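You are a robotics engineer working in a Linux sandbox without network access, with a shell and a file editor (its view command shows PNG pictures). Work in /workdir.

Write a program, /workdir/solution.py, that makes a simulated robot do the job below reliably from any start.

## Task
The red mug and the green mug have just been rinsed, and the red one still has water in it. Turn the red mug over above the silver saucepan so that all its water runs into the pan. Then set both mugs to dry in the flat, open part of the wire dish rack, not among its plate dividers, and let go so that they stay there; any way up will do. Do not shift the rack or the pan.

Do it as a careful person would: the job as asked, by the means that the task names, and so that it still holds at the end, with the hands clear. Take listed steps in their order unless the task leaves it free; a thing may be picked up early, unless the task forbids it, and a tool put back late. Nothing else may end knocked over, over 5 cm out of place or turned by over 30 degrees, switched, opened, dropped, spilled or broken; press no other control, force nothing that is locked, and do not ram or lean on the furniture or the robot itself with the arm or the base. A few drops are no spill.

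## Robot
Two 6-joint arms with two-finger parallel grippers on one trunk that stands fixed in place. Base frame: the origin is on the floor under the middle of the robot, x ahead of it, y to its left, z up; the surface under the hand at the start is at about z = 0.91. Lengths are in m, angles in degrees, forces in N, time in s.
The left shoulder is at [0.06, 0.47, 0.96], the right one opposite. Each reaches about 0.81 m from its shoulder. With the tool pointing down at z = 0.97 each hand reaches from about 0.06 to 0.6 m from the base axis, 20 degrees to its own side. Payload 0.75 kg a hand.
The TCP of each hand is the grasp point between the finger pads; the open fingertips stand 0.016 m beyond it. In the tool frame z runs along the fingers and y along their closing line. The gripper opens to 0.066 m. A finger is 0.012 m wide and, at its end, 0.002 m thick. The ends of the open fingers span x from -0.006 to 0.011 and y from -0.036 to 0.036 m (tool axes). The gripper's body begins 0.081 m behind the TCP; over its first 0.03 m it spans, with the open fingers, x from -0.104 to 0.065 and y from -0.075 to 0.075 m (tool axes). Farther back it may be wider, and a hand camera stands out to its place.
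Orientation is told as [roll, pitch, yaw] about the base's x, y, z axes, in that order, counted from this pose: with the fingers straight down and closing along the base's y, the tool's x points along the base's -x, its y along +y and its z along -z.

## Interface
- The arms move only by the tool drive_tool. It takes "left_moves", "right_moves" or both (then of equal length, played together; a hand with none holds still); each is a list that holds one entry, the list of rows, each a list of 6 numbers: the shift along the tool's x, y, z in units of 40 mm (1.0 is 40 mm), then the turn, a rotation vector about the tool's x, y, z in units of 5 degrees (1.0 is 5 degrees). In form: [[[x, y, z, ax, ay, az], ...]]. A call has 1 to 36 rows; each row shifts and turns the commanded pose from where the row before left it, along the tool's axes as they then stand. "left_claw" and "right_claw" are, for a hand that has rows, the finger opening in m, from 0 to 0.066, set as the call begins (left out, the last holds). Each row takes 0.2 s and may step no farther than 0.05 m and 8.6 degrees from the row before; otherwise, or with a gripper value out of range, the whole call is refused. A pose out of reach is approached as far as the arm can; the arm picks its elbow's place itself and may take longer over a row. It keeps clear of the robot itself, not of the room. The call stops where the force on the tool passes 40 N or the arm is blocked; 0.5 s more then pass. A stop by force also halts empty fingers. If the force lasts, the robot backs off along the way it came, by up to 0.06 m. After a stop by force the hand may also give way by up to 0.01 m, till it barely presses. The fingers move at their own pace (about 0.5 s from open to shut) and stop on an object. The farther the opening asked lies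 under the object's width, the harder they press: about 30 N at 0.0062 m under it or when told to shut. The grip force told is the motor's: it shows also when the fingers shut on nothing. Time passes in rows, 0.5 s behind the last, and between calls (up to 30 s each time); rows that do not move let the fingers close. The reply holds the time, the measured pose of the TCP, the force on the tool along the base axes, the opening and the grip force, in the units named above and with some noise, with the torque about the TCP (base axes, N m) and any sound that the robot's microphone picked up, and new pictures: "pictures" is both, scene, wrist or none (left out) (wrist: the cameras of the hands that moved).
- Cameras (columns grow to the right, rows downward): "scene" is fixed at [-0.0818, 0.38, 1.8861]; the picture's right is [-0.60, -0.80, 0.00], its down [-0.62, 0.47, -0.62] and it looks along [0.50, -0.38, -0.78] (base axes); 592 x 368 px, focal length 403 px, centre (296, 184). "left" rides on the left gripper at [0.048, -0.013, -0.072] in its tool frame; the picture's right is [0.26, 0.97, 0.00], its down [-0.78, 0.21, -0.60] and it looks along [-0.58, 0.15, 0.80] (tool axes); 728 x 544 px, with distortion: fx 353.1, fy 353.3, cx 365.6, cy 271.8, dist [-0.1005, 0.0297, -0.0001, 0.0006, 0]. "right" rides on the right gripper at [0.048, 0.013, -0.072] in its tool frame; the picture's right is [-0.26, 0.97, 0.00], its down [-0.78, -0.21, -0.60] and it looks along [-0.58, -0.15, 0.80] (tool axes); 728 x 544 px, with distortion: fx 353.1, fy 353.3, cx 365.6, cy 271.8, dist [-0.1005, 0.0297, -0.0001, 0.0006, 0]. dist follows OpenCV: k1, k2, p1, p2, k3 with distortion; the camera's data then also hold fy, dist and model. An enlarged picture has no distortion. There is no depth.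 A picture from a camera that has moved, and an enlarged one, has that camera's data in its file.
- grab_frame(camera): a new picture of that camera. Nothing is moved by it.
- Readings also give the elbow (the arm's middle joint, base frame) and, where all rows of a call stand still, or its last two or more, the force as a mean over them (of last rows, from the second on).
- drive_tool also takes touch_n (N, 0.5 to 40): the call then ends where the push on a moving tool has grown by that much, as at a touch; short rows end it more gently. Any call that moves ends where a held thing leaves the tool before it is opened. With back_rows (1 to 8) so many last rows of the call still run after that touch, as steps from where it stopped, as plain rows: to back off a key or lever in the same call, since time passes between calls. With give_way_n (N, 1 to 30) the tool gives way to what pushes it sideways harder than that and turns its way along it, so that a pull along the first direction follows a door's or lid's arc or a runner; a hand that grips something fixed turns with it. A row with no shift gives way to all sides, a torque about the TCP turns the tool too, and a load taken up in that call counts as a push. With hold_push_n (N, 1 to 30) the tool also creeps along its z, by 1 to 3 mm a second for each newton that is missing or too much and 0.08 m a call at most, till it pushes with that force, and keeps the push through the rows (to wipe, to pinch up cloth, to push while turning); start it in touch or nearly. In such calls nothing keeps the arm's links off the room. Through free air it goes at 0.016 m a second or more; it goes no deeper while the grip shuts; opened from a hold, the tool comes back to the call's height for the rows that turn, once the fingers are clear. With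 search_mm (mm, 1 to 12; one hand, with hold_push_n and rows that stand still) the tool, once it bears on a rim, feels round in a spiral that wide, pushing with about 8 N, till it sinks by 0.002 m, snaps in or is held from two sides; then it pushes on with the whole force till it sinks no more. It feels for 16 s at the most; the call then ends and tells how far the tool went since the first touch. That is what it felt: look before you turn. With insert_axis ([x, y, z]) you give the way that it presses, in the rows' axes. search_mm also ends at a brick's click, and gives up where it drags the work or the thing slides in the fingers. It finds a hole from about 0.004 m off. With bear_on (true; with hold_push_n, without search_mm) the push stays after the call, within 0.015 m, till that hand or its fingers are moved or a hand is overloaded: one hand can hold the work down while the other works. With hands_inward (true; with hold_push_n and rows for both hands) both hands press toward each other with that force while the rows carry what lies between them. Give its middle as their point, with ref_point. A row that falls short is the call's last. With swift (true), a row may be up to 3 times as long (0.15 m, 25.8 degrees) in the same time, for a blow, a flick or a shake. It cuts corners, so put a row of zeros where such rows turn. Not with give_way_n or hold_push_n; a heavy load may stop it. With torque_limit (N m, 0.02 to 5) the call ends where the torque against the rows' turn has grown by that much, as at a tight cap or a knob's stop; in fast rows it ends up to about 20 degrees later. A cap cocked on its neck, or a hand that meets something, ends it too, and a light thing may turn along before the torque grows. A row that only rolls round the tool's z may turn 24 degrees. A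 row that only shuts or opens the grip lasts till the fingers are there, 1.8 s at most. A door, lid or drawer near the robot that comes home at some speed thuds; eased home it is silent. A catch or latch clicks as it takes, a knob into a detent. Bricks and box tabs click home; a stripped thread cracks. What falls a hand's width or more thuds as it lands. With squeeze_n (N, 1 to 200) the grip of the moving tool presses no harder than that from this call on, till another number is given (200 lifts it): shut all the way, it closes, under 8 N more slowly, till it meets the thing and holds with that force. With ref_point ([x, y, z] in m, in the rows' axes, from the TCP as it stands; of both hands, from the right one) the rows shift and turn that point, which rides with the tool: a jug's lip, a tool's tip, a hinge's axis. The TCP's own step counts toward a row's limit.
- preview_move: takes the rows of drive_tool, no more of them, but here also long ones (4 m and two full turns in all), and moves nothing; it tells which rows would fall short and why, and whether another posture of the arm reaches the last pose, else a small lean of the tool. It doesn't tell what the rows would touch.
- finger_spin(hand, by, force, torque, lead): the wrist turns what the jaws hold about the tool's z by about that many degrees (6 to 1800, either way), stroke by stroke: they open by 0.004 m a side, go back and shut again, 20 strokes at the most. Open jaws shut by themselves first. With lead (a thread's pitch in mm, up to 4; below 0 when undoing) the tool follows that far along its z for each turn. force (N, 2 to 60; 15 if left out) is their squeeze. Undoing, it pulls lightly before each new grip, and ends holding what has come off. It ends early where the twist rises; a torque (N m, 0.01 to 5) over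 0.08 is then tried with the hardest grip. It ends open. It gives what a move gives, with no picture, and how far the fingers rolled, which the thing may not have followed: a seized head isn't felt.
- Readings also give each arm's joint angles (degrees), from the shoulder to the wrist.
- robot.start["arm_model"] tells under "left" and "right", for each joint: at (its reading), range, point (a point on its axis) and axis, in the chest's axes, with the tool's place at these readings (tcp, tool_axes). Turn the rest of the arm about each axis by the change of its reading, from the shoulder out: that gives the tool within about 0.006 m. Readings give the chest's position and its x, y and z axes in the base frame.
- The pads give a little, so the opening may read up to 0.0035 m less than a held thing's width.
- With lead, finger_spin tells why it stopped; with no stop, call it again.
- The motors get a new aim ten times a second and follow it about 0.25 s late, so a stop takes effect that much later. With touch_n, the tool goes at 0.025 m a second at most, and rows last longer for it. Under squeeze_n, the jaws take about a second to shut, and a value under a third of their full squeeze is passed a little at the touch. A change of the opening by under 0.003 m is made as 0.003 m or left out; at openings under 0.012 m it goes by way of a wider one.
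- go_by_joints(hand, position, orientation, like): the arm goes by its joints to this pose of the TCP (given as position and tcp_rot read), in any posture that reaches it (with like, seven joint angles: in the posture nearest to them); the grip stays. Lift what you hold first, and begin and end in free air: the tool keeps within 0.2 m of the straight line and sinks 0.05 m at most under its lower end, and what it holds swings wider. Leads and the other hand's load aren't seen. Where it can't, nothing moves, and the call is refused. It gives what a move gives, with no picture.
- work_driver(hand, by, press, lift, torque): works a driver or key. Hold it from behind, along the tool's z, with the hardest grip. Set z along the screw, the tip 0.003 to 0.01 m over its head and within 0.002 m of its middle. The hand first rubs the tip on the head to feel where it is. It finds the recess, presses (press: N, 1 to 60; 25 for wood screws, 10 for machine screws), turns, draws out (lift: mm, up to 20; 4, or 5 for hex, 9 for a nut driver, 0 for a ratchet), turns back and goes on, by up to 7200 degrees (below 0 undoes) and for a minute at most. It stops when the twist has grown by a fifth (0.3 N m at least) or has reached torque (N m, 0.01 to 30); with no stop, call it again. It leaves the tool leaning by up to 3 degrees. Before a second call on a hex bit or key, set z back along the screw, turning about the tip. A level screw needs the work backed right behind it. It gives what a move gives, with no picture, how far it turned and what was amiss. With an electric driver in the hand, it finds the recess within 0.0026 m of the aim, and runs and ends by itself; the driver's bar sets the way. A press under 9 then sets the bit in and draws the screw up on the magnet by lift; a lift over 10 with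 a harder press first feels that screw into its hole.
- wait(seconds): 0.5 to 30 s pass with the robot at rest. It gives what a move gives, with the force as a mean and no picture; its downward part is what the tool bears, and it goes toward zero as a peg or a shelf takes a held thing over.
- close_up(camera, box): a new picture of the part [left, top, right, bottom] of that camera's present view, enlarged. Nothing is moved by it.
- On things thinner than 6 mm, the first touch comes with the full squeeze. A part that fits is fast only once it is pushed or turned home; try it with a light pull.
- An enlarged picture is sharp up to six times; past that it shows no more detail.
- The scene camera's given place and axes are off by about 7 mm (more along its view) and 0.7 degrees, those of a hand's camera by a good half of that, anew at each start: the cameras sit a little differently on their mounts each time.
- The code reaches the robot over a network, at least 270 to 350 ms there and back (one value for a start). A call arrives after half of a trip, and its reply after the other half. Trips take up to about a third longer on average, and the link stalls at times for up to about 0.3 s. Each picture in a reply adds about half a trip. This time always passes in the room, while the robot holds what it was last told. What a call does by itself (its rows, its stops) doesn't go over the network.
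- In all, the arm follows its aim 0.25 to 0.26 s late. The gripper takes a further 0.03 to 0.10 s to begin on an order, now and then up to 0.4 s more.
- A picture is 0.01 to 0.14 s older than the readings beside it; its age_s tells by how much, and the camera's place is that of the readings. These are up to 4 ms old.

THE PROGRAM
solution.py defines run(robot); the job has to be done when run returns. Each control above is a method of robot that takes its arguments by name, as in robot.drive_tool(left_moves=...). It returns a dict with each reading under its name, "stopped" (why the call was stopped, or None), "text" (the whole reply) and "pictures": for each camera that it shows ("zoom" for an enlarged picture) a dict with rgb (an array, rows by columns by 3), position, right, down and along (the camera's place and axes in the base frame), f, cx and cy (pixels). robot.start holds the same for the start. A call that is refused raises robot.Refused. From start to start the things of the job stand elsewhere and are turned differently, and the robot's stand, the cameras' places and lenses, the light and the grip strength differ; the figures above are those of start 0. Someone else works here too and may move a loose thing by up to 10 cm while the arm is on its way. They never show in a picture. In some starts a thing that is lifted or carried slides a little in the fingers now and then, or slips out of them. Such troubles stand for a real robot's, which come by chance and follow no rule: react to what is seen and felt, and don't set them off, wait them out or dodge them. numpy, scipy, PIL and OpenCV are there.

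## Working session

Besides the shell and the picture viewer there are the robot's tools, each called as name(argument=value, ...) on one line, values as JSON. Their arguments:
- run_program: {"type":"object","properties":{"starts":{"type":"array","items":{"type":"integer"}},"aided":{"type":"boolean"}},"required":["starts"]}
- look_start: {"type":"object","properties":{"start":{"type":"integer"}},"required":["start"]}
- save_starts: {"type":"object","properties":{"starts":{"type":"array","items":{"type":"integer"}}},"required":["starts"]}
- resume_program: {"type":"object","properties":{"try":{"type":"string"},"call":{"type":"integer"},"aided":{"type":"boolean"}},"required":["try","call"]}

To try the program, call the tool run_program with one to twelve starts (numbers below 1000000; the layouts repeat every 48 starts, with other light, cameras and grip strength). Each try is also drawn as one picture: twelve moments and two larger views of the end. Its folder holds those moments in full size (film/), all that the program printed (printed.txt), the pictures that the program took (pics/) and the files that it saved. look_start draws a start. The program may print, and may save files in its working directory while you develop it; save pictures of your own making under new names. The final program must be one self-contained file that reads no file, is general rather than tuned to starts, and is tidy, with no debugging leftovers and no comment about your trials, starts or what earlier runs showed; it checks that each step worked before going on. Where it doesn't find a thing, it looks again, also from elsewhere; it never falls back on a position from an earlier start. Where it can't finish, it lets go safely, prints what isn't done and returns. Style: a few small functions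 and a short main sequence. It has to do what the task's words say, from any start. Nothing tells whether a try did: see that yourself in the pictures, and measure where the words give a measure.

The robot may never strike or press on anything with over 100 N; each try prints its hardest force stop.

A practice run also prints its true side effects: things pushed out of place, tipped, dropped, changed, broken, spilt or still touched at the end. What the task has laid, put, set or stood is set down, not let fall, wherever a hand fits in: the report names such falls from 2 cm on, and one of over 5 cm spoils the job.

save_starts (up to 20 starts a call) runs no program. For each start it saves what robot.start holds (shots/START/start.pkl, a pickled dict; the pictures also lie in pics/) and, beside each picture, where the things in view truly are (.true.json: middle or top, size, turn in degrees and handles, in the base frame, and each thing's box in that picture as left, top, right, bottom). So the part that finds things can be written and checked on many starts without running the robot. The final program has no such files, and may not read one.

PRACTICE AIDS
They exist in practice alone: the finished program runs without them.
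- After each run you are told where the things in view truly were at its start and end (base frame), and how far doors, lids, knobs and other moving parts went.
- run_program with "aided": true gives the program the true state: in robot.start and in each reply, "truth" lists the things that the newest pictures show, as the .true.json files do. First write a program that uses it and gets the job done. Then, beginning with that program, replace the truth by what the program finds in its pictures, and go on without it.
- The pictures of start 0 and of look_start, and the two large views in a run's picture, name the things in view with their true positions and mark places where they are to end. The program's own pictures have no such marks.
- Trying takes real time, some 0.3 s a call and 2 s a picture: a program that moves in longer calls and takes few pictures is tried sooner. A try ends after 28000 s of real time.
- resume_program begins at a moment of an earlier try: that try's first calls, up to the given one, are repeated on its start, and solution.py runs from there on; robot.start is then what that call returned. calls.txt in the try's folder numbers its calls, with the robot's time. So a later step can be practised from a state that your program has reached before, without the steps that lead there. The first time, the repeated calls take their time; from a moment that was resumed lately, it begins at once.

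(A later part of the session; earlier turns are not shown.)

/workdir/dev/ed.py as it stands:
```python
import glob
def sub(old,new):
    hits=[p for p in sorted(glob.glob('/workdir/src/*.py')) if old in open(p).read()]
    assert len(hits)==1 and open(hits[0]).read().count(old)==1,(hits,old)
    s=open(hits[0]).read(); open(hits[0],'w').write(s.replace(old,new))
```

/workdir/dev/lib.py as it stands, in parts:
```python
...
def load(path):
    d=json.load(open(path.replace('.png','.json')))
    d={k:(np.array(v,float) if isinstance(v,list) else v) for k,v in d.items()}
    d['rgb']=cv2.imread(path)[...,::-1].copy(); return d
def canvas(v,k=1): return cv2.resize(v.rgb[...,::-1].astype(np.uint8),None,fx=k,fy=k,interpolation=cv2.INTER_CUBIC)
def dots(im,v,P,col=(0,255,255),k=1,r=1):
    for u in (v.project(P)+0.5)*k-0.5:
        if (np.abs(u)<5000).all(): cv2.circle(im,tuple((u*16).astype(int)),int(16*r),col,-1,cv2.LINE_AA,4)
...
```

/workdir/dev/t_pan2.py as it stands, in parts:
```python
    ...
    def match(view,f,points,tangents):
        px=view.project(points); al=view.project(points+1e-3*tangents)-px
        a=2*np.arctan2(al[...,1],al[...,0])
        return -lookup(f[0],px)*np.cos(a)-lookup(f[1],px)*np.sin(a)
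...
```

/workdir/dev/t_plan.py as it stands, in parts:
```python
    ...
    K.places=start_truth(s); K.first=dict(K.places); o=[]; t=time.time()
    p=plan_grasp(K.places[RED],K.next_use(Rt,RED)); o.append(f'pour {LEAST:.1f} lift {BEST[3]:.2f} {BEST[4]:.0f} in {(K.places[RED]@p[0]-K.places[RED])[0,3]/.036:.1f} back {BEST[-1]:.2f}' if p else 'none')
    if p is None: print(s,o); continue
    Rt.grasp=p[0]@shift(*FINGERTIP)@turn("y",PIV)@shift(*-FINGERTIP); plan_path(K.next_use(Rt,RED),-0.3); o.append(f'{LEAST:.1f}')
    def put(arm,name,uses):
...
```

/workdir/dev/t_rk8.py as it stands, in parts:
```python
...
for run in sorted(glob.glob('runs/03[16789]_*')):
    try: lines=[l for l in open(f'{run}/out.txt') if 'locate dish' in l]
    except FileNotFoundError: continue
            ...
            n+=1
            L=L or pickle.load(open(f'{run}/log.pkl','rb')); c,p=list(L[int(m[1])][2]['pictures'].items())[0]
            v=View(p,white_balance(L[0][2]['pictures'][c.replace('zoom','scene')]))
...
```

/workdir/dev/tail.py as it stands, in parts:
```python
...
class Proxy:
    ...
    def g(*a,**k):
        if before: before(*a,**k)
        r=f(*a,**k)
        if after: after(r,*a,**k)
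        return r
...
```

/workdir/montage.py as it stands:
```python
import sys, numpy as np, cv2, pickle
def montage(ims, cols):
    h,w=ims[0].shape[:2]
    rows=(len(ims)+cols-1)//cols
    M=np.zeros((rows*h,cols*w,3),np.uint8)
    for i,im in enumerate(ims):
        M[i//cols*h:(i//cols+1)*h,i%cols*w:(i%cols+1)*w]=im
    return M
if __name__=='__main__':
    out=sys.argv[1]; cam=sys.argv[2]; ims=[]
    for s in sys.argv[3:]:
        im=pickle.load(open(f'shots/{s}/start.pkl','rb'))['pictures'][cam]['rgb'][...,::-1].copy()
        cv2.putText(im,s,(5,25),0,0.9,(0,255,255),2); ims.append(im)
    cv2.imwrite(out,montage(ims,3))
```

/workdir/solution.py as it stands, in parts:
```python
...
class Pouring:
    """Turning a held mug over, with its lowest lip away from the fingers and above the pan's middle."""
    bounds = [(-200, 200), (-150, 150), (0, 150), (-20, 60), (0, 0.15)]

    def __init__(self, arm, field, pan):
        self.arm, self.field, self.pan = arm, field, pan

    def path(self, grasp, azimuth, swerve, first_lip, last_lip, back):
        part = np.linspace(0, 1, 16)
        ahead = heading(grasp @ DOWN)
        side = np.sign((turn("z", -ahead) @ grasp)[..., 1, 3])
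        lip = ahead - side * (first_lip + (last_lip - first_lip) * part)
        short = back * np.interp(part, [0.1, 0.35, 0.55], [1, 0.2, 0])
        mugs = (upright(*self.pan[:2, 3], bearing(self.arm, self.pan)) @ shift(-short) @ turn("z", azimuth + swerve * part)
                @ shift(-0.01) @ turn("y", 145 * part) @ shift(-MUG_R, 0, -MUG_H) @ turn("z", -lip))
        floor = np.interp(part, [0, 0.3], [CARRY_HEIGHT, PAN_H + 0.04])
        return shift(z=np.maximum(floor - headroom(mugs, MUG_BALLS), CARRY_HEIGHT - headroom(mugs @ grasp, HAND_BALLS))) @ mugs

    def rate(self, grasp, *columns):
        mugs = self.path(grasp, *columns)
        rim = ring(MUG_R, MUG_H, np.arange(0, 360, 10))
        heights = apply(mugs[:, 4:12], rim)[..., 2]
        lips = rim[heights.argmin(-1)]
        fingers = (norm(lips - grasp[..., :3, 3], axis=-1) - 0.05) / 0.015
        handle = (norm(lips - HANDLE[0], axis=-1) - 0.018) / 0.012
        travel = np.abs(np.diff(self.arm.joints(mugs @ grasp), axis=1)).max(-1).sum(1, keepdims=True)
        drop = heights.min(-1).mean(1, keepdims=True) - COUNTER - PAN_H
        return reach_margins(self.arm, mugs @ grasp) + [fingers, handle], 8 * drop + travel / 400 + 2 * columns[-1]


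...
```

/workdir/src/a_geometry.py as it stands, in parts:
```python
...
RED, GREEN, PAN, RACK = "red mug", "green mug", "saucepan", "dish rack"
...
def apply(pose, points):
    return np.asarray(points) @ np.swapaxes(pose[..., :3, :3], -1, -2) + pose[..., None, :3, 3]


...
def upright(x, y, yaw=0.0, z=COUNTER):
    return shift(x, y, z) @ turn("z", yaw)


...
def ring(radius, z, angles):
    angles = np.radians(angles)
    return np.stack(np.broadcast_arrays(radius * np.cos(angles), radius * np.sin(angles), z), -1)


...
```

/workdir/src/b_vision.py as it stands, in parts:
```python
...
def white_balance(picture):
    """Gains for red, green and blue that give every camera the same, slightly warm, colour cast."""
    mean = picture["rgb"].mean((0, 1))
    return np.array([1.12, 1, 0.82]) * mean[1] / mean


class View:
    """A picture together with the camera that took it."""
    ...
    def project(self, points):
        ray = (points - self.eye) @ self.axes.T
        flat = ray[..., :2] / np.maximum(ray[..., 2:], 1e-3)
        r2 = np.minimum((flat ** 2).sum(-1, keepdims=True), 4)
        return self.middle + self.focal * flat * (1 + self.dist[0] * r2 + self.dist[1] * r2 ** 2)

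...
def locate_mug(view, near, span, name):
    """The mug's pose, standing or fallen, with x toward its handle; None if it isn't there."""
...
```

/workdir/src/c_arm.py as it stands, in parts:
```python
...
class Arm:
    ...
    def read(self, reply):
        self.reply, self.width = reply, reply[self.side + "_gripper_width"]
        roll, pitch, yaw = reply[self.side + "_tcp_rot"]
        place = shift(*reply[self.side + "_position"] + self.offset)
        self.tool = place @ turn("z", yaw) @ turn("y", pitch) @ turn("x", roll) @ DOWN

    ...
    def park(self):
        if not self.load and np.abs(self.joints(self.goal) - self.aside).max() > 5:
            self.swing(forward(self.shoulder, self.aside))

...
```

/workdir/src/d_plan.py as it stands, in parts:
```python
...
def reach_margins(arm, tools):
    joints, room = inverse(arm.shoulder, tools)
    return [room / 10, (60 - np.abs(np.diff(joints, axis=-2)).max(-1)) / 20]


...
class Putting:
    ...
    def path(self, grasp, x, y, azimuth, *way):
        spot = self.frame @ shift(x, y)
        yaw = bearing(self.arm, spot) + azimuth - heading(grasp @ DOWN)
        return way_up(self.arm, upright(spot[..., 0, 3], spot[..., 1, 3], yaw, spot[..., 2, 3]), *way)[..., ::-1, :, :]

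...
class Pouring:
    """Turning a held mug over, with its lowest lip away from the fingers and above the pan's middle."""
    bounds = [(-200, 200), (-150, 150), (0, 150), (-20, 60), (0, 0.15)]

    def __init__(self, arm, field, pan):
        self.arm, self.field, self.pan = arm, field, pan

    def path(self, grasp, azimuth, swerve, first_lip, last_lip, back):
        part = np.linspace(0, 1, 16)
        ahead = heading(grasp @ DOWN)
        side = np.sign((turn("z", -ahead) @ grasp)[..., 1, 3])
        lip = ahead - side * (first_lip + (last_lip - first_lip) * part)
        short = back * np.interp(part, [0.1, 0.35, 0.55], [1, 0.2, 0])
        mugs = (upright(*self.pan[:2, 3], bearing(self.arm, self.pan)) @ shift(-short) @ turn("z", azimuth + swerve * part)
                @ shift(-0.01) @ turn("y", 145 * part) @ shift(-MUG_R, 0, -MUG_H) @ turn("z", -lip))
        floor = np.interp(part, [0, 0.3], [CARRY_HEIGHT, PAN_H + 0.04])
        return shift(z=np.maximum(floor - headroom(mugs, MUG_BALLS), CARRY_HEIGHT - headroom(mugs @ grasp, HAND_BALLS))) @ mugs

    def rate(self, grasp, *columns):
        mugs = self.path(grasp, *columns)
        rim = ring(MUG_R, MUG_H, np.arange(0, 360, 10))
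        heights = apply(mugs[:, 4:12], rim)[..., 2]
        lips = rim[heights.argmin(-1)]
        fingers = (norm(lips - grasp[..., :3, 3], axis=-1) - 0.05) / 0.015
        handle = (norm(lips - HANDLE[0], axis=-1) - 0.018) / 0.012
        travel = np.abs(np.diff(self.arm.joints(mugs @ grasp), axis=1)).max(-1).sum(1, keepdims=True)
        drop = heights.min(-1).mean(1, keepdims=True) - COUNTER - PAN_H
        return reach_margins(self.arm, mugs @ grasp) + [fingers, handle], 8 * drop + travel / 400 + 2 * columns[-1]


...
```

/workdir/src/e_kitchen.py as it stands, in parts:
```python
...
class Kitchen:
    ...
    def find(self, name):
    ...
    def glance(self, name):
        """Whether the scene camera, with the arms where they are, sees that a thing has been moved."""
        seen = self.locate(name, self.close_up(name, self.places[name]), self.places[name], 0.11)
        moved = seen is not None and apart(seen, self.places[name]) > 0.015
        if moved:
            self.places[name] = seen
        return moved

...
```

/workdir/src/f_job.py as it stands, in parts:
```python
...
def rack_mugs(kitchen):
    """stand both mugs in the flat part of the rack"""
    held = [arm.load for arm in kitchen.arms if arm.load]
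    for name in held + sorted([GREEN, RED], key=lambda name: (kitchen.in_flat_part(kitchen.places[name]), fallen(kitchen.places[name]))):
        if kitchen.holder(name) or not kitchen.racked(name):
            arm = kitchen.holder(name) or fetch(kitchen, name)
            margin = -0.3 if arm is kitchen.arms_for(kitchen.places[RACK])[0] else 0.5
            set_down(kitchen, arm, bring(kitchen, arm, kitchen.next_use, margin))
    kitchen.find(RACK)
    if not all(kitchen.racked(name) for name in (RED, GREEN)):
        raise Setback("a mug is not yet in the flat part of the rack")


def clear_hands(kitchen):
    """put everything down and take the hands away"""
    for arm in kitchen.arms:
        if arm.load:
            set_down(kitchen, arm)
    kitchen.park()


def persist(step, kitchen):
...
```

```bash
cd /workdir && cut -c1-210 runs/039_start1246/out.txt | head -70; grep -h -B0 "plan \[" runs/03[1789]_*/out.txt | awk -F'] ' '{n=split($3,a," "); print}' | head -0; for r in runs/03[16789]_*; do grep -B6 "== pour" $r/out.txt | grep "plan \[" | tail -1 | sed "s|^|${r:5} |" | cut -c1-130; done
```

```text
[4 11] locate dish rack 0.07 (0.702 0.084 0.910 h-91 t0) T(0.720 0.100 0.910 h-90 t0) m=(1068, 1106) rack=0.78
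[6 11] locate saucepan 0.07 (0.696 -0.286 0.910 h177 t0) T(0.714 -0.259 0.910 h177 t0) pan=0.81 at=[ 0.696 -0.286]
[8 11] locate red mug 0.07 (0.414 -0.099 0.910 h-160 t0) T(0.439 -0.077 0.909 h-158 t0) tilt0 m=(95, 171)
[10 11] locate green mug 0.07 (0.354 0.234 0.910 h78 t0) T(0.375 0.247 0.909 h91 t0) tilt0 m=(116, 186)
[13 37] align left [-16. -17.   2.] m=(808, 928) rack=0.66
[18 63] align right [-16. -18. -12.] m=(669, 882) rack=0.47
[21 80] locate red mug 0.11 (0.414 -0.098 0.910 h-160 t0) T(0.439 -0.077 0.909 h-158 t0) tilt0 m=(96, 171)
[24 92] locate red mug 0.12 (0.417 -0.074 0.910 h-152 t0) T(0.439 -0.077 0.909 h-158 t0) tilt0 m=(73, 158)
[24 92] plan [ 1.   2.4  1.6  1.6  3.2  2.1  2.7  2.3 10.3] [ -1.98  -0.59  34.76   0.     4.24 111.02   7.28 143.63  49.2    0.14] 1.37
[24 92] == pick_up right
[27 103]   confirm [ 3.2  8.3 -1.5] (0.419 -0.091 0.909 h-152 t1) m=(76, 161)
[31 109]   confirm [-1.4 -1.6 -2.4] (0.418 -0.092 0.906 h-152 t2) m=(52, 128)
[33 111]   confirm [-1.9 -1.2 -1.6] (0.418 -0.093 0.905 h-152 t3) m=(61, 145)
[40 126]   grasp slid 15.9 tip(lean 35 t 7.6 r -36.0 z 73.9) tip(lean 27 t 12.6 r -35.7 z 63.1) w 0.007 (0.416 -0.091 1.064 h-140 t13) T(0.430 -0.083 1.062 h-148 t0) tilt6 m=(61, 152)
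[40 126] plan [0.4 2.  1.7 1.6] [119.43  20.72 150.    60.     0.15] 1.37
[43 134] locate dish rack 0.11 (0.702 0.084 0.910 h-91 t0) T(0.720 0.100 0.910 h-90 t0) m=(1066, 1106) rack=0.78
[44 134] locate saucepan 0.11 (0.694 -0.288 0.910 h177 t0) T(0.714 -0.259 0.910 h177 t0) pan=0.81 at=[ 0.694 -0.288]
[45 134] locate green mug 0.11 (0.354 0.235 0.910 h78 t0) T(0.375 0.247 0.909 h91 t0) tilt0 m=(107, 186)
[46 134]   grasp slid 7.8 tip(lean 27 t 12.6 r -35.7 z 63.1) tip(lean 23 t 10.5 r -36.2 z 63.4) w 0.0061 (0.594 -0.364 1.064 h160 t4) T(0.610 -0.350 1.065 h149 t0) tilt1 m=(59, 140)
[46 134] == pour right
[47 144] STOP stopped in row 8 (right hand): the force on the tool passed its limit at 40 N (the readings are from after the stop); the commanded pose is now the measured one []
[48 146] STOP stopped in row 6 (right hand): the force on the tool passed its limit at 40 N (the readings are from after the stop); the commanded pose is now the measured one []
[50 151] STOP stopped in row 8 (right hand): the force on the tool passed its limit at 40 N (the readings are from after the stop); the commanded pose is now the measured one []
[51 152] STOP stopped in row 1 (right hand): the force on the tool passed its limit at 40 N (the readings are from after the stop); the commanded pose is now the measured one []
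[52 154] STOP stopped in row 4 (right hand): the force on the tool passed its limit at 40 N (the readings are from after the stop); the commanded pose is now the measured one []
[53 157] STOP stopped in row 9 (right hand): the force on the tool passed its limit at 40 N (the readings are from after the stop); the commanded pose is now the measured one []
[54 158] STOP stopped in row 2 (right hand): the force on the tool passed its limit at 40 N (the readings are from after the stop); the commanded pose is now the measured one []
[56 161] STOP stopped in row 4 (right hand): the force on the tool passed its limit at 40 N (the readings are from after the stop); the commanded pose is now the measured one []
[57 163] STOP stopped in row 4 (right hand): the force on the tool passed its limit at 40 N (the readings are from after the stop); the commanded pose is now the measured one []
[58 166] STOP stopped in row 9 (right hand): the force on the tool passed its limit at 40 N (the readings are from after the stop); the commanded pose is now the measured one []
[59 168] STOP stopped in row 4 (right hand): the force on the tool passed its limit at 40 N (the readings are from after the stop); the commanded pose is now the measured one []
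[60 169] STOP stopped in row 4 (right hand): the force on the tool passed its limit at 40 N (the readings are from after the stop); the commanded pose is now the measured one []
[61 171] STOP stopped in row 4 (right hand): the force on the tool passed its limit at 40 N (the readings are from after the stop); the commanded pose is now the measured one []
[63 177] Setback: stopped in row 4 (right hand): the force on the tool passed its limit at 40 N (the readings are from after the stop); the commanded pose is now the measured one
[63 177] plan [-0.6  1.5  1.8  1.6] [117.58  38.87 150.    60.     0.15] 1.48
[63 177] plan [6.6 4.5 1.7 2.7] [  0.43  -0.05 -27.56   0.     0.    16.86] 0.11
[64 183] STOP stopped in row 15 (right hand): the force on the tool passed its limit at 40 N (the readings are from after the stop); the commanded pose is now the measured one []
[65 185] STOP stopped in row 4 (right hand): the force on the tool passed its limit at 40 N (the readings are from after the stop); the commanded pose is now the measured one []
[66 187] STOP stopped in row 3 (right hand): the force on the tool passed its limit at 40 N (the readings are from after the stop); the commanded pose is now the measured one []
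[67 189] STOP stopped in row 3 (right hand): the force on the tool passed its limit at 40 N (the readings are from after the stop); the commanded pose is now the measured one []
[70 192] locate dish rack 0.11 (0.702 0.084 0.910 h-91 t0) T(0.720 0.100 0.910 h-90 t0) m=(1057, 1106) rack=0.78
[71 192] locate saucepan 0.11 (0.694 -0.288 0.910 h176 t0) T(0.714 -0.259 0.910 h177 t0) pan=0.83 at=[ 0.694 -0.288]
[72 192] locate green mug 0.11 (0.354 0.235 0.910 h78 t0) T(0.375 0.247 0.909 h91 t0) tilt0 m=(111, 187)
[73 192]   grasp slid 13.1 tip(lean 23 t 10.5 r -36.2 z 63.4) tip(lean 15 t 6.2 r -36.6 z 62.2) w 0.005 (0.447 -0.041 1.081 h-172 t24) T(0.461 -0.043 1.075 h176 t0) tilt20 m=(57, 147)
[73 192] plan [7.2 4.7 1.5 2.7] [  0.43  -0.06 -32.59   0.     0.    18.85] 0.14
[77 206] locate dish rack 0.11 (0.702 0.084 0.910 h-91 t0) T(0.720 0.100 0.910 h-90 t0) m=(1059, 1106) rack=0.78
[78 206] locate saucepan 0.11 (0.694 -0.288 0.910 h177 t0) T(0.714 -0.259 0.910 h177 t0) pan=0.83 at=[ 0.694 -0.288]
[79 206] locate green mug 0.11 (0.354 0.235 0.910 h78 t0) T(0.375 0.247 0.909 h91 t0) tilt0 m=(109, 186)
[80 206]   grasp slid 4.8 tip(lean 15 t 6.2 r -36.6 z 62.2) tip(lean 16 t 6.4 r -37.0 z 66.4) w 0.005 (0.427 -0.055 1.079 h-176 t19) T(0.446 -0.058 1.077 h172 t0) tilt15 m=(61, 145)
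[80 206] == put_down right
[88 226]   lowered [ 0.9  0.4 -6.9] [2.4 0.2 8.7] [11.8, 15.0, 17.8] (0.430 -0.054 0.903 h-174 t1)
[93 242] locate red mug 0.11 (0.429 -0.067 0.910 h172 t0) T(0.454 -0.046 0.909 h172 t0) tilt0 m=(93, 172)
[93 242] Setback: pouring needs another grasp
[94 242] locate red mug 0.11 (0.429 -0.066 0.910 h172 t0) T(0.454 -0.046 0.909 h172 t0) tilt0 m=(91, 172)
[97 257] locate red mug 0.12 (0.432 -0.043 0.910 h178 t0) T(0.454 -0.046 0.909 h172 t0) tilt0 m=(72, 166)
[97 257] plan [1.1 2.4 1.6 1.6 3.3 1.5 2.7 4.5 8.3] [-32.7   -0.79  35.     0.     3.42 114.83   5.81 140.92  48.2    0.14] 1.53
[97 257] == pick_up right
[100 269]   confirm [-7.5 13.1 -1.3] (0.423 -0.053 0.909 h178 t1) m=(49, 136)
[104 275]   confirm [-0.5 -0.8 -2.5] (0.424 -0.055 0.906 h178 t2) m=(57, 128)
[106 277]   confirm [-0.8 -0.7 -2.3] (0.425 -0.054 0.904 h178 t3) m=(54, 141)
[113 291]   grasp slid 12.5 tip(lean 35 t 7.7 r -36.0 z 74.0) tip(lean 31 t 15.0 r -36.7 z 66.7) w 0.0068 (0.414 -0.061 1.065 h-170 t9) T(0.437 -0.056 1.067 h-180 t0) tilt4 m=(59, 136)
[113 291] plan [0.8 2.2 1.8 1.6] [120.28   4.2  150.    60.     0.15] 1.30
[116 301] locate dish rack 0.11 (0.702 0.084 0.910 h-91 t0) T(0.720 0.100 0.910 h-90 t0) m=(1066, 1106) rack=0.79
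[117 301] locate saucepan 0.11 (0.694 -0.288 0.910 h177 t0) T(0.714 -0.259 0.910 h177 t0) pan=0.82 at=[ 0.694 -0.288]
[118 301] locate green mug 0.11 (0.354 0.235 0.910 h78 t0) T(0.375 0.247 0.909 h91 t0) tilt0 m=(111, 186)
[119 301]   grasp slid 3.5 tip(lean 31 t 15.0 r -36.7 z 66.7) tip(lean 30 t 13.2 r -37.4 z 65.9) w 0.0068 (0.590 -0.364 1.065 h161 t1) T(0.610 -0.352 1.067 h153 t0) tilt5 m=(55, 122)
[119 301] == pour right
[126 331]   grasp slid 16.1 tip(lean 30 t 13.2 r -37.4 z 65.9) tip(lean 23 t 5.2 r -36.1 z 67.5) w 0.0058 (0.724 -0.310 1.284 h-142 t136) T[0.708, -0.295, 1.272] yaw-139.0 tilt136 mine [ 0.684 -0.301  1.254] ax
[129 340] STOP stopped in row 3 (right hand): the force on the tool passed its limit at 40 N (the readings are from after the stop); the commanded pose is now the measured one []
[130 341] STOP stopped in row 4 (right hand): the force on the tool passed its limit at 40 N (the readings are from after the stop); the commanded pose is now the measured one []
031_start1200 [69 194] plan [1.2 2.5 1.3 1.6] [100.93  -0.35  84.75  46.03   0.07] 1.13
031_start1201 [37 117] plan [1.3 2.5 1.5 1.6] [ 98.39  13.28 114.22  35.79   0.06] 1.03
031_start1202 [35 115] plan [1.2 2.4 1.7 1.1] [107.25  11.29 138.89  43.57   0.11] 1.14
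031_start1203 [37 113] plan [1.5 2.6 1.6 3.7] [ 77.32  19.75 129.86  46.4    0.01] 0.90
031_start1204 [34 113] plan [1.4 2.5 1.4 3.3] [ 96.93  16.56 127.59  44.44   0.1 ] 1.10
031_start1205 [37 115] plan [1.4 2.6 1.7 3.3] [ 88.51  24.87 133.15  41.21   0.09] 1.08
031_start1206 [36 116] plan [1.4 2.6 1.5 3.3] [ 84.49  20.2  122.18  42.63   0.04] 0.96
031_start1207 [52 161] plan [1.5 2.6 1.6 2.9] [ 80.09  23.08 128.19  45.04   0.03] 0.97
031_start1208 [39 122] plan [1.1 2.4 1.8 2.1] [115.21   6.8  150.    51.77   0.14] 1.23
031_start1209 [32 108] plan [1.9 2.5 1.8 2.1] [54.01 41.58 88.98 49.29  0.  ] 0.90
031_start1210 [76 207] plan [-0.1  2.   1.4  3.7] [108.96  38.38 144.47  58.81   0.15] 1.43
031_start1211 [37 113] plan [1.2 2.5 1.5 2.1] [105.51  10.85 137.37  48.13   0.11] 1.12
037_start1208 [37 121] plan [1.1 2.3 1.7 2.1] [118.4    3.3  150.    49.21   0.15] 1.24
037_start1214 [35 119] plan [1.5 2.6 1.7 3.7] [ 83.03  24.89 135.69  42.2    0.04] 0.99
037_start1215 [35 120] plan [2.1 2.5 1.6 2.9] [ 68.64  30.35 124.63  50.16   0.  ] 0.94
037_start1216 [43 128] plan [1.5 2.6 1.6 3.7] [ 81.93  22.84 132.55  49.94   0.05] 1.02
037_start1217 [36 115] plan [1.3 2.6 1.8 2.1] [ 86.7   20.64 132.19  46.66   0.05] 1.02
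037_start1218 [33 114] plan [1.3 2.5 1.5 2.1] [-95.08 -18.5  130.31  49.99   0.1 ] 1.12
037_start1219 [36 115] plan [1.8 2.6 1.9 3.3] [ 69.6   25.73 127.54  47.94   0.  ] 0.89
037_start1220 [38 120] plan [1.4 2.6 1.5 3.3] [ 82.57  20.61 124.41  39.26   0.06] 1.03
037_start1221 [38 120] plan [1.4 2.5 1.6 0.7] [104.22   6.83 150.    57.42   0.13] 1.23
037_start1222 [39 120] plan [1.5 2.6 1.5 4.1] [ 77.78  20.97 118.38  44.91   0.01] 0.89
037_start1223 [37 116] plan [1.4 2.6 1.4 1.6] [ 89.66  15.61 122.1   39.29   0.04] 0.96
038_start1224 [36 117] plan [1.5 2.6 1.6 2.1] [ 77.4   23.18 125.24  47.4    0.02] 0.91
038_start1225 [36 115] plan [1.4 2.6 1.9 2.5] [ 73.24  19.43 108.2   47.16   0.  ] 0.88
038_start1226 [35 112] plan [1.4 2.5 1.4 1.6] [ 99.89  15.98 141.1   41.66   0.11] 1.13
038_start1227 [36 111] plan [1.5 2.6 1.6 3.3] [ 84.82  17.66 123.55  40.98   0.04] 0.96
038_start1228 [37 120] plan [1.4 2.6 1.8 3.7] [ 94.52  17.04 147.05  45.83   0.08] 1.05
038_start1229 [34 114] plan [1.4 2.5 1.2 2.5] [-105.27  -12.04  142.69   52.66    0.15] 1.28
038_start1230 [33 108] plan [1.4 2.6 1.7 2.5] [ 86.92  19.2  144.15  49.64   0.07] 1.07
038_start1231 [37 116] plan [1.6 2.6 2.  3.3] [ 75.89  20.7  117.68  47.45   0.  ] 0.85
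038_start1232 [32 108] plan [1.9 2.6 1.6 2.5] [ 69.33  28.58 123.69  45.98   0.  ] 0.91
038_start1233 [37 114] plan [1.4 2.5 1.7 3.7] [ 91.13  16.67 148.93  44.52   0.08] 1.12
038_start1234 [32 107] plan [1.5 2.6 1.3 1.6] [ 72.36  27.74 148.31  60.     0.03] 1.00
038_start1235 [60 180] plan [1.4 2.6 1.8 1.6] [ 82.72  22.47 150.    60.     0.07] 1.07
039_start1236 [34 116] plan [1.7 2.6 1.4 2.5] [-72.02 -19.28 106.4   50.15   0.  ] 0.85
039_start1237 [38 116] plan [1.2 2.5 1.2 1.6] [110.5    6.14 139.7   33.81   0.12] 1.17
039_start1238 [39 123] plan [1.4 2.5 2.  2.9] [ 98.01  12.74 134.72  43.83   0.08] 1.03
039_start1239 [33 111] plan [1.5 2.6 1.7 2.9] [ 85.95  22.23 134.52  41.09   0.05] 1.01
039_start1240 [42 126] plan [2.1 2.5 1.9 3.3] [ 79.87  25.7  135.37  44.91   0.  ] 0.95
039_start1241 [35 116] plan [1.5 2.6 1.6 3.3] [ 84.9   19.97 124.35  40.19   0.04] 0.96
039_start1242 [33 113] plan [1.8 2.6 1.6 2.5] [ 70.05  23.83 107.57  47.15   0.  ] 0.85
039_start1243 [40 127] plan [1.4 2.5 1.4 3.7] [ 98.86  15.61 136.18  40.52   0.09] 1.08
039_start1244 [34 114] plan [1.3 2.6 1.5 1.6] [ 81.73  13.62 134.34  60.     0.06] 1.04
039_start1245 [37 119] plan [1.  2.4 1.3 1.6] [112.13   6.51 138.55  47.35   0.14] 1.20
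039_start1246 [113 291] plan [0.8 2.2 1.8 1.6] [120.28   4.2  150.    60.     0.15] 1.30
039_start1247 [35 119] plan [1.4 2.5 1.6 2.1] [-91.89 -22.1  131.6   37.05   0.09] 1.09
```

```bash
cd /workdir && PIV=10 python dev/t_plan.py 46 10 45 8 0 3 | cut -c1-60; python - <<'E'
exec(open('dev/ed.py').read())
sub('''    bounds = [(-200, 200), (-150, 150), (0, 150), (-20, 60), (0, 0.15)]
''','''    bounds = [(-200, 200), (-150, 150), (0, 150), (-20, 60), (0, 0.02), (0, 0.15)]
''')
sub('''    def path(self, grasp, azimuth, swerve, first_lip, last_lip, back):
''','''    def path(self, grasp, azimuth, swerve, first_lip, last_lip, nearer, back):
''')
sub('''        short = back * np.interp(''','''        short = nearer + back * np.interp(''')
sub('''        return reach_margins(self.arm, mugs @ grasp) + [fingers, handle], 8 * drop + travel / 400 + 2 * columns[-1]
''','''        *_, nearer, back = columns
        return reach_margins(self.arm, mugs @ grasp) + [fingers, handle], 8 * drop + travel / 400 + 9 * nearer + 2 * back
''')
sub('''    kitchen.find(RACK)
    if not all(''','''    kitchen.park()
    kitchen.glance(RACK)
    if not all(''')
E
sed -i "s/back {BEST\[-1\]:.2f}'/near {BEST[-2]:.3f} back {BEST[-1]:.2f}'/; s/plan_path(K.next_use(Rt,RED),-0.3); o.append(f'{LEAST:.1f}')/plan_path(K.next_use(Rt,RED),-0.3); o.append(f'{LEAST:.1f} near {BEST[-2]:.3f}')/" dev/t_plan.py; PIV=10 python dev/t_plan.py 46 10 45 8 0 3 | cut -c1-90
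```

```text
46 pour 1.1 lift 0.00 0 in 0.6 back 0.15 0.2 next -1.1 pass 
10 pour 0.6 lift 0.08 8 in 0.5 back 0.15 -0.2 next -2.7 pass
45 pour 1.0 lift 0.01 6 in 0.4 back 0.12 0.7 next 0.7 @0.61,
8 pour 1.5 lift 0.01 13 in 0.9 back 0.13 0.8 next -2.8 pass 
0 pour 0.8 lift 0.02 13 in 0.6 back 0.04 1.1 next -0.4 pass 
3 pour 1.6 lift 0.00 0 in 0.7 back 0.00 1.4 next 1.0 @0.54,-
46 pour 1.2 lift 0.01 1 in 0.6 near 0.010 back 0.13 0.8 near 0.020 next -1.1 pass 1.4 @0.4
10 pour 0.6 lift 0.00 14 in 0.6 near 0.009 back 0.13 0.8 near 0.020 next -2.7 pass 1.1 @0.
45 pour 1.3 lift 0.00 12 in 0.3 near 0.005 back 0.14 1.0 near 0.011 next 0.5 @0.61,-0.04 b
8 pour 1.4 lift 0.00 13 in 1.0 near 0.016 back 0.10 0.9 near 0.005 next -2.8 pass 1.4 @0.4
0 pour 0.9 lift 0.00 17 in 0.7 near 0.001 back 0.06 1.1 near 0.000 next -0.4 pass 1.6 @0.3
3 pour 1.6 lift 0.00 1 in 0.7 near 0.009 back 0.00 1.4 near 0.000 next 1.0 @0.55,-0.03 b0.
```

```bash
cd /workdir && cat dev/t_fill.py | head -20; python - <<'E'
exec(open('dev/ed.py').read())
sub('''        short = nearer + back * np.interp(part, [0.1, 0.35, 0.55], [1, 0.2, 0])''','''        short = np.maximum(nearer, back * np.interp(part, [0.1, 0.35, 0.55], [1, 0.2, 0]))''')
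E
PIV=10 python dev/t_plan.py 46 10 45 8 0 3 | cut -c1-90; ls runs/039_start1246; grep -rih "ml" runs/03*/printed.txt runs/03*/report* 2>/dev/null | head
```

```text
exec(open('/workdir/dev/lib.py').read())
H=pickle.load(open('dev/hand.pkl','rb')); ims=[]
for s,out in H.items():
    h=out[0]; v=View(h['pic']); W=start_truth(s); P=locate_mug(v,W[RED],0.12,RED)
    k=4; im=canvas(v,k)
    for z,col in((0.03,(255,255,0)),(0.05,(0,255,0)),(0.07,(0,255,255))): dots(im,v,apply(P,ring(0.035,z,np.arange(0,360,15))),col,k,1.5)
    u=(v.project(apply(P,[0,0,0.08])[0])*k).astype(int); c=im[max(0,u[1]-280):u[1]+280,u[0]-280:u[0]+280]
    c=cv2.resize(c,(340,340),interpolation=cv2.INTER_AREA); cv2.putText(c,str(s),(5,25),0,0.9,(0,255,255),2); ims.append(c)
cv2.imwrite('v/a.png',montage(ims,4))
46 pour 1.0 lift 0.00 0 in 0.6 near 0.000 back 0.13 0.2 near 0.002 next -1.0 pass 1.4 @0.4
10 pour 0.6 lift 0.02 11 in 0.6 near 0.000 back 0.14 -0.2 near 0.009 next -2.7 pass 1.2 @0
45 pour 1.1 lift 0.00 16 in 0.3 near 0.000 back 0.14 0.6 near 0.000 next 0.6 @0.61,-0.05 b
8 pour 1.3 lift 0.03 8 in 1.0 near 0.000 back 0.12 0.9 near 0.000 next -2.9 pass 1.5 @0.41
0 pour 0.8 lift 0.00 16 in 0.6 near 0.000 back 0.07 1.1 near 0.001 next -0.4 pass 1.6 @0.3
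3 pour 1.6 lift 0.00 3 in 0.7 near 0.004 back 0.00 1.5 near 0.000 next 1.0 @0.54,-0.03 b0.
calls.txt
film
film.png
log.pkl
out.txt
pics
printed.txt
solution.py
```

```bash
cd /workdir && cat > dev/t_fill2.py <<'E'
exec(open('/workdir/dev/lib.py').read())
import re
ims=[]
for run in sorted(glob.glob('runs/03[89]_*')):
    l=next(l for l in open(f'{run}/out.txt') if 'locate red mug 0.12 (' in l)
    m=re.match(r'\[(\d+) \d+\].*T\((\S+) (\S+) (\S+) h(\S+) t0\)',l)
    L=pickle.load(open(f'{run}/log.pkl','rb')); c,p=list(L[int(m[1])][2]['pictures'].items())[0]
    v=View(p,white_balance(L[0][2]['pictures'][c])); P=locate_mug(v,upright(float(m[2]),float(m[3])),0.12,RED)
    k=4; v.rgb=np.clip(v.rgb*1.3,0,255); im=canvas(v,k)
    for z,col in((0.02,(255,0,255)),(0.035,(255,255,0)),(0.05,(0,255,0))): dots(im,v,apply(P,ring(0.035,z,np.arange(0,360,20))),col,k,2)
    u=(v.project(apply(P,[0,0,0.08])[0])*k).astype(int); c=im[max(0,u[1]-280):u[1]+280,max(0,u[0]-280):u[0]+280]
    c=cv2.resize(c,(260,260),interpolation=cv2.INTER_AREA); cv2.putText(c,run[-4:],(5,25),0,0.7,(0,255,255),2); ims.append(c)
cv2.imwrite('v/g.png',montage(ims,6))
E
python dev/t_fill2.py
```

```text
(no output)
```

View /workdir/v/g.png

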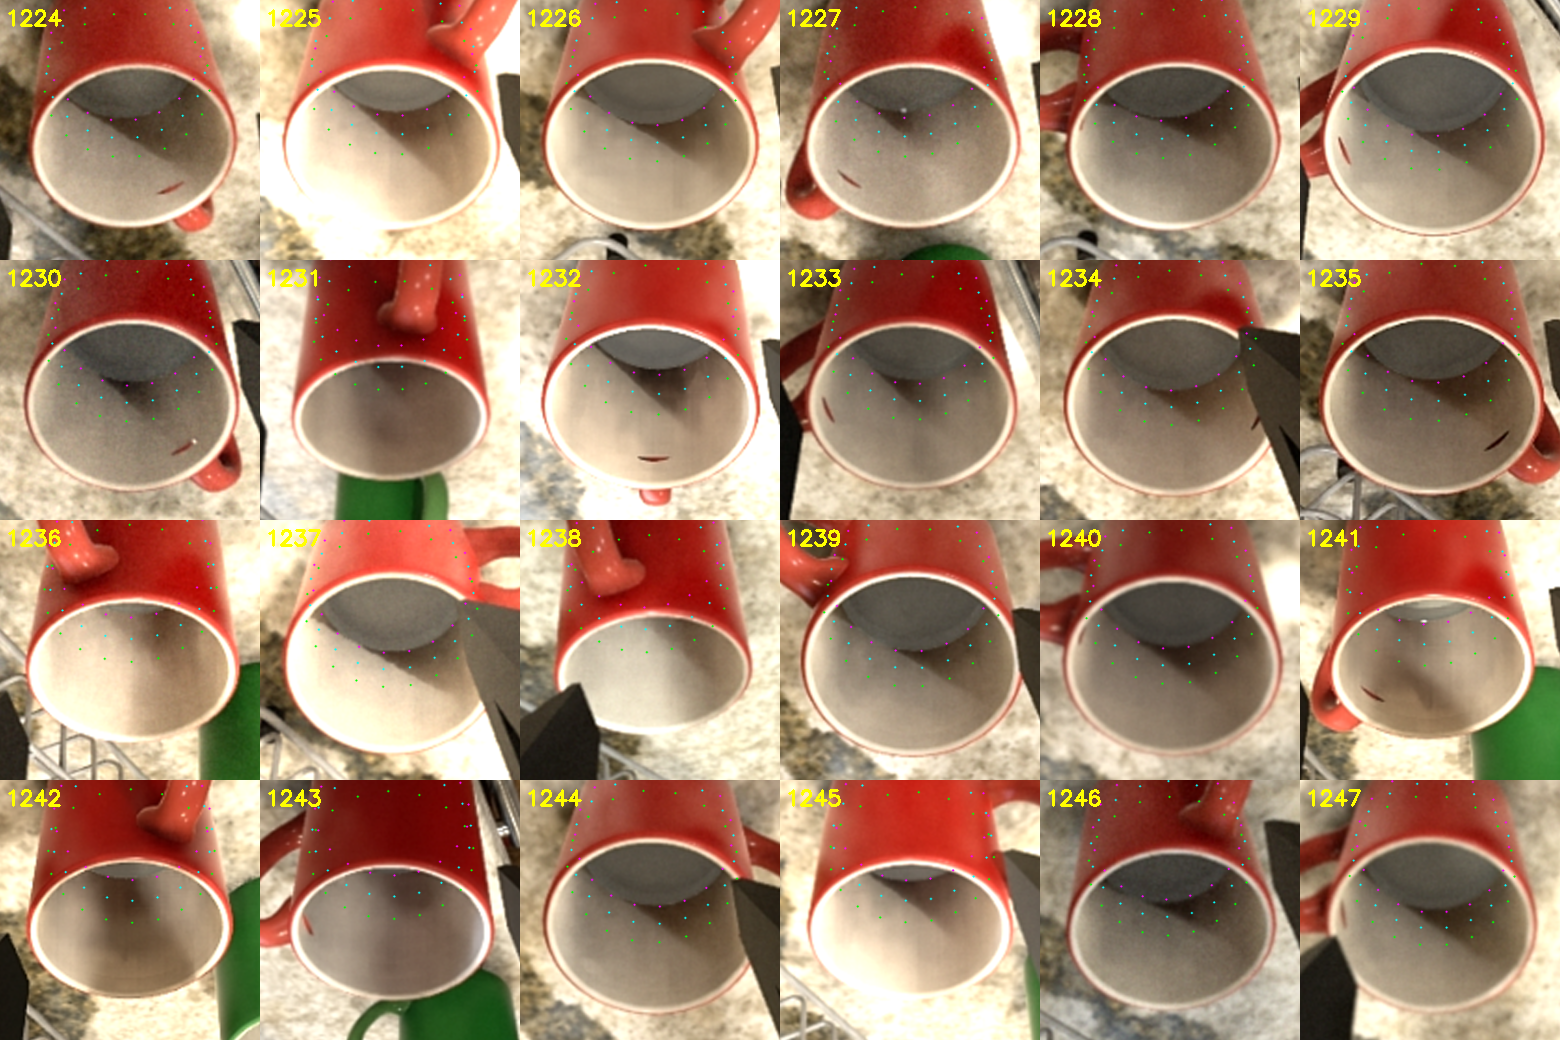

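```bash
cd /workdir && python - <<'E'
exec(open('dev/ed.py').read())
sub('''        short = np.maximum(nearer, back * np.interp(part, [0.1, 0.35, 0.55], [1, 0.2, 0]))''','''        short = nearer + back * np.interp(part, [0.1, 0.35, 0.55], [1, 0.2, 0])''')
sub('''    """Turning a held mug over, with its lowest lip away from the fingers and above the pan's middle."""''','''    """Turning a held mug over, with its lowest lip away from the fingers and near the pan's middle."""''')
E
mkdir -p old/v24 && cp src/*.py old/v24/ && cat src/*.py dev/tail.py > solution.py && python -c "import ast;ast.parse(open('solution.py').read())"
```

```text
(no output)
```

run_program(starts=[1238,1246,1210,1294,1306,1293,1256,1248,1265,1272], aided=true)

```text
start 1238: the program ran to its end; ended at 403 s after 152 calls; force stops 0; side effects: none; picture: runs/040_start1238/film.png
truly, at the start (base frame, m): mug middle [0.483, 0.018, 0.957], turned -110.0 degrees; saucepan middle [0.561, -0.252, 0.977], turned -175.0 degrees; dish rack top [0.687, 0.15, 0.934], turned -90.0 degrees; mug middle [0.465, 0.242, 0.957], turned -112.0 degrees
truly, at the end (base frame, m): mug middle [0.706, 0.13, 0.981], turned -26.0 degrees; saucepan middle [0.561, -0.252, 0.977], turned -175.0 degrees; dish rack top [0.687, 0.15, 0.934], turned -90.0 degrees; mug middle [0.69, 0.248, 0.981], turned -45.0 degrees
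truly, parts that move: dishwasher program dial turns from 0 (shut) to 240 (open) degrees: 0 at the start, 0 to 0 on the way, 0 at the end; crockery cupboard drawer slides from 0 (shut) to 487 (open) mm: 0 at the start, 0 to 0 on the way, 0 at the end

start 1246: the program ran to its end; ended at 721 s after 257 calls; force stops 5, the hardest at 40 N; side effects: spilled 13 ml or g; something was spilt; picture: runs/040_start1246/film.png
truly, at the start (base frame, m): mug middle [0.421, -0.084, 0.957], turned -158.0 degrees; saucepan middle [0.632, -0.255, 0.977], turned 177.0 degrees; dish rack top [0.637, 0.1, 0.934], turned -90.0 degrees; mug middle [0.375, 0.266, 0.957], turned 91.0 degrees; tumbler middle [0.65, -0.475, 0.956], turned -90.0 degrees; mug middle [0.66, -0.61, 0.957], turned -120.0 degrees
truly, at the end (base frame, m): mug middle [0.629, 0.147, 0.981], turned 118.0 degrees; saucepan middle [0.632, -0.255, 0.977], turned 177.0 degrees; mug middle [0.653, 0.254, 0.981], turned 26.0 degrees

start 1210: the program ran to its end; ended at 418 s after 165 calls; force stops 2, the hardest at 40 N; side effects: none; picture: runs/040_start1210/film.png
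truly, at the start (base frame, m): mug middle [0.531, 0.031, 0.957], turned 12.0 degrees; saucepan middle [0.762, -0.174, 0.977], turned -9.0 degrees; dish rack top [0.737, 0.2, 0.934], turned -90.0 degrees; mug middle [0.564, 0.176, 0.957], turned 4.0 degrees; mug middle [0.58, -0.768, 0.957], turned -90.0 degrees
truly, at the end (base frame, m): mug middle [0.739, 0.218, 0.981], turned 49.0 degrees; saucepan middle [0.762, -0.174, 0.977], turned -9.0 degrees; dish rack top [0.737, 0.2, 0.934], turned -90.0 degrees; mug middle [0.743, 0.336, 0.981], turned 57.0 degrees
truly, parts that move: dishwasher program dial turns from 0 (shut) to 240 (open) degrees: 0 at the start, 0 to 0 on the way, 0 at the end; crockery cupboard drawer slides from 0 (shut) to 487 (open) mm: 0 at the start, 0 to 0 on the way, 0 at the end

start 1294: the program ran to its end; ended at 412 s after 157 calls; force stops 6, the hardest at 40 N; side effects: none; picture: runs/040_start1294/film.png
truly, at the start (base frame, m): mug middle [0.421, -0.084, 0.957], turned -158.0 degrees; saucepan middle [0.632, -0.255, 0.977], turned 177.0 degrees; dish rack top [0.637, 0.1, 0.934], turned -90.0 degrees; mug middle [0.375, 0.266, 0.957], turned 91.0 degrees; tumbler middle [0.65, -0.475, 0.956], turned -90.0 degrees; mug middle [0.66, -0.61, 0.957], turned -120.0 degrees
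truly, at the end (base frame, m): mug middle [0.623, 0.075, 0.981], turned -115.0 degrees; saucepan middle [0.632, -0.255, 0.977], turned 177.0 degrees; dish rack top [0.637, 0.1, 0.934], turned -90.0 degrees; mug middle [0.654, 0.239, 0.981], turned 28.0 degrees

start 1306: the program ran to its end; ended at 429 s after 172 calls; force stops 0; side effects: none; picture: runs/040_start1306/film.png
truly, at the start (base frame, m): mug middle [0.531, 0.031, 0.957], turned 12.0 degrees; saucepan middle [0.762, -0.174, 0.977], turned -9.0 degrees; dish rack top [0.737, 0.2, 0.934], turned -90.0 degrees; mug middle [0.564, 0.176, 0.957], turned 4.0 degrees; mug middle [0.58, -0.768, 0.957], turned -90.0 degrees
truly, at the end (base frame, m): mug middle [0.751, 0.208, 0.981], turned 42.0 degrees; saucepan middle [0.762, -0.174, 0.977], turned -9.0 degrees; mug middle [0.744, 0.332, 0.981], turned 56.0 degrees
truly, parts that move: dishwasher program dial turns from 0 (shut) to 240 (open) degrees: 0 at the start, 0 to 0 on the way, 0 at the end; crockery cupboard drawer slides from 0 (shut) to 487 (open) mm: 0 at the start, 0 to 0 on the way, 0 at the end

start 1293: the program ran to its end; ended at 506 s after 196 calls; force stops 4, the hardest at 40 N; side effects: none; picture: runs/040_start1293/film.png
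truly, at the start (base frame, m): mug middle [0.383, 0.036, 0.957], turned 171.0 degrees; saucepan middle [0.623, -0.292, 0.977], turned 179.0 degrees; dish rack top [0.587, 0.05, 0.934], turned -90.0 degrees; mug middle [0.385, 0.202, 0.957], turned 37.0 degrees; tumbler middle [0.6, -0.525, 0.956], turned -90.0 degrees; mug middle [0.61, -0.66, 0.957], turned -120.0 degrees
truly, at the end (base frame, m): mug middle [0.574, -0.006, 0.981], turned -125.0 degrees; saucepan middle [0.623, -0.292, 0.977], turned 179.0 degrees; dish rack top [0.587, 0.05, 0.934], turned -90.0 degrees; mug middle [0.593, 0.157, 0.981], turned 29.0 degrees; mug middle [0.43, -0.918, 0.957], turned -90.0 degrees

start 1256: the program ran to its end; ended at 433 s after 159 calls; force stops 0; side effects: none; picture: runs/040_start1256/film.png
truly, at the start (base frame, m): mug middle [0.367, 0.05, 0.957], turned -104.0 degrees; saucepan middle [0.742, -0.18, 0.977], turned -5.0 degrees; dish rack top [0.738, 0.2, 0.934], turned 95.0 degrees; mug middle [0.392, 0.27, 0.957], turned 121.0 degrees; tumbler middle [0.6, -0.425, 0.956], turned -90.0 degrees; mug middle [0.61, -0.56, 0.957], turned -120.0 degrees; mug middle [0.43, -0.818, 0.957], turned -90.0 degrees
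truly, at the end (base frame, m): mug middle [0.726, 0.182, 0.981], turned -80.0 degrees; saucepan middle [0.742, -0.18, 0.977], turned -5.0 degrees; mug middle [0.721, 0.341, 0.981], turned 37.0 degrees; mug middle [0.43, -0.818, 0.957], turned -90.0 degrees
truly, parts that move: crockery cupboard drawer slides from 0 (shut) to 487 (open) mm: 0 at the start, 0 to 0 on the way, 0 at the end; soap dispenser pump slides from 0 (shut) to 13 (open) mm: -0 at the start, -0 to -0 on the way, -0 at the end

start 1248: the program ran to its end; ended at 423 s after 159 calls; force stops 0; side effects: none; picture: runs/040_start1248/film.png
truly, at the start (base frame, m): mug middle [0.363, 0.128, 0.957], turned 138.0 degrees; saucepan middle [0.415, -0.15, 0.977], turned -179.0 degrees; dish rack top [0.537, 0.2, 0.934], turned -90.0 degrees; mug middle [0.322, 0.291, 0.957], turned -169.0 degrees; mug middle [0.56, -0.51, 0.957], turned -120.0 degrees; tumbler middle [0.55, -0.375, 0.956], turned -90.0 degrees; mug middle [0.38, -0.768, 0.957], turned -90.0 degrees; teapot lid middle [0.6, -0.724, 1.039], turned -90.0 degrees; teapot middle [0.6, -0.72, 0.969], turned -90.0 degrees; measuring jug middle [0.71, -0.46, 0.982], turned -110.0 degrees
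truly, at the end (base frame, m): mug middle [0.533, 0.184, 0.981], turned 116.0 degrees; saucepan middle [0.415, -0.15, 0.977], turned -179.0 degrees; mug middle [0.554, 0.289, 0.981], turned -69.0 degrees; mug middle [0.38, -0.768, 0.957], turned -90.0 degrees

start 1265: the program ran to its end; ended at 446 s after 170 calls; force stops 0; side effects: none; picture: runs/040_start1265/film.png
truly, at the start (base frame, m): mug middle [0.347, -0.138, 0.957], turned -136.0 degrees; saucepan middle [0.638, -0.221, 0.977], turned 2.0 degrees; dish rack top [0.587, 0.15, 0.934], turned -90.0 degrees; mug middle [0.42, 0.243, 0.957], turned 64.0 degrees; tumbler middle [0.6, -0.425, 0.956], turned -90.0 degrees; mug middle [0.61, -0.56, 0.957], turned -120.0 degrees; mug middle [0.43, -0.818, 0.957], turned -90.0 degrees
truly, at the end (base frame, m): mug middle [0.585, 0.139, 0.981], turned -107.0 degrees; saucepan middle [0.638, -0.221, 0.977], turned 2.0 degrees; dish rack top [0.587, 0.15, 0.934], turned -90.0 degrees; mug middle [0.598, 0.303, 0.981], turned 20.0 degrees; mug middle [0.43, -0.818, 0.957], turned -90.0 degrees

start 1272: the program ran to its end; ended at 390 s after 142 calls; force stops 0; side effects: none; picture: runs/040_start1272/film.png
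truly, at the start (base frame, m): mug middle [0.369, -0.007, 0.957], turned 81.0 degrees; saucepan middle [0.622, -0.227, 0.977], turned 15.0 degrees; dish rack top [0.537, 0.15, 0.934], turned -90.0 degrees; mug middle [0.353, 0.186, 0.957], turned -154.0 degrees; tumbler middle [0.55, -0.425, 0.956], turned -90.0 degrees; mug middle [0.56, -0.56, 0.957], turned -120.0 degrees; mug middle [0.38, -0.818, 0.957], turned -90.0 degrees; teapot lid middle [0.6, -0.774, 1.039], turned -90.0 degrees; measuring jug middle [0.71, -0.51, 0.982], turned -110.0 degrees
truly, at the end (base frame, m): mug middle [0.548, 0.133, 0.981], turned 30.0 degrees; saucepan middle [0.622, -0.227, 0.977], turned 15.0 degrees; mug middle [0.566, 0.248, 0.981], turned -67.0 degrees; mug middle [0.38, -0.818, 0.957], turned -90.0 degrees
```

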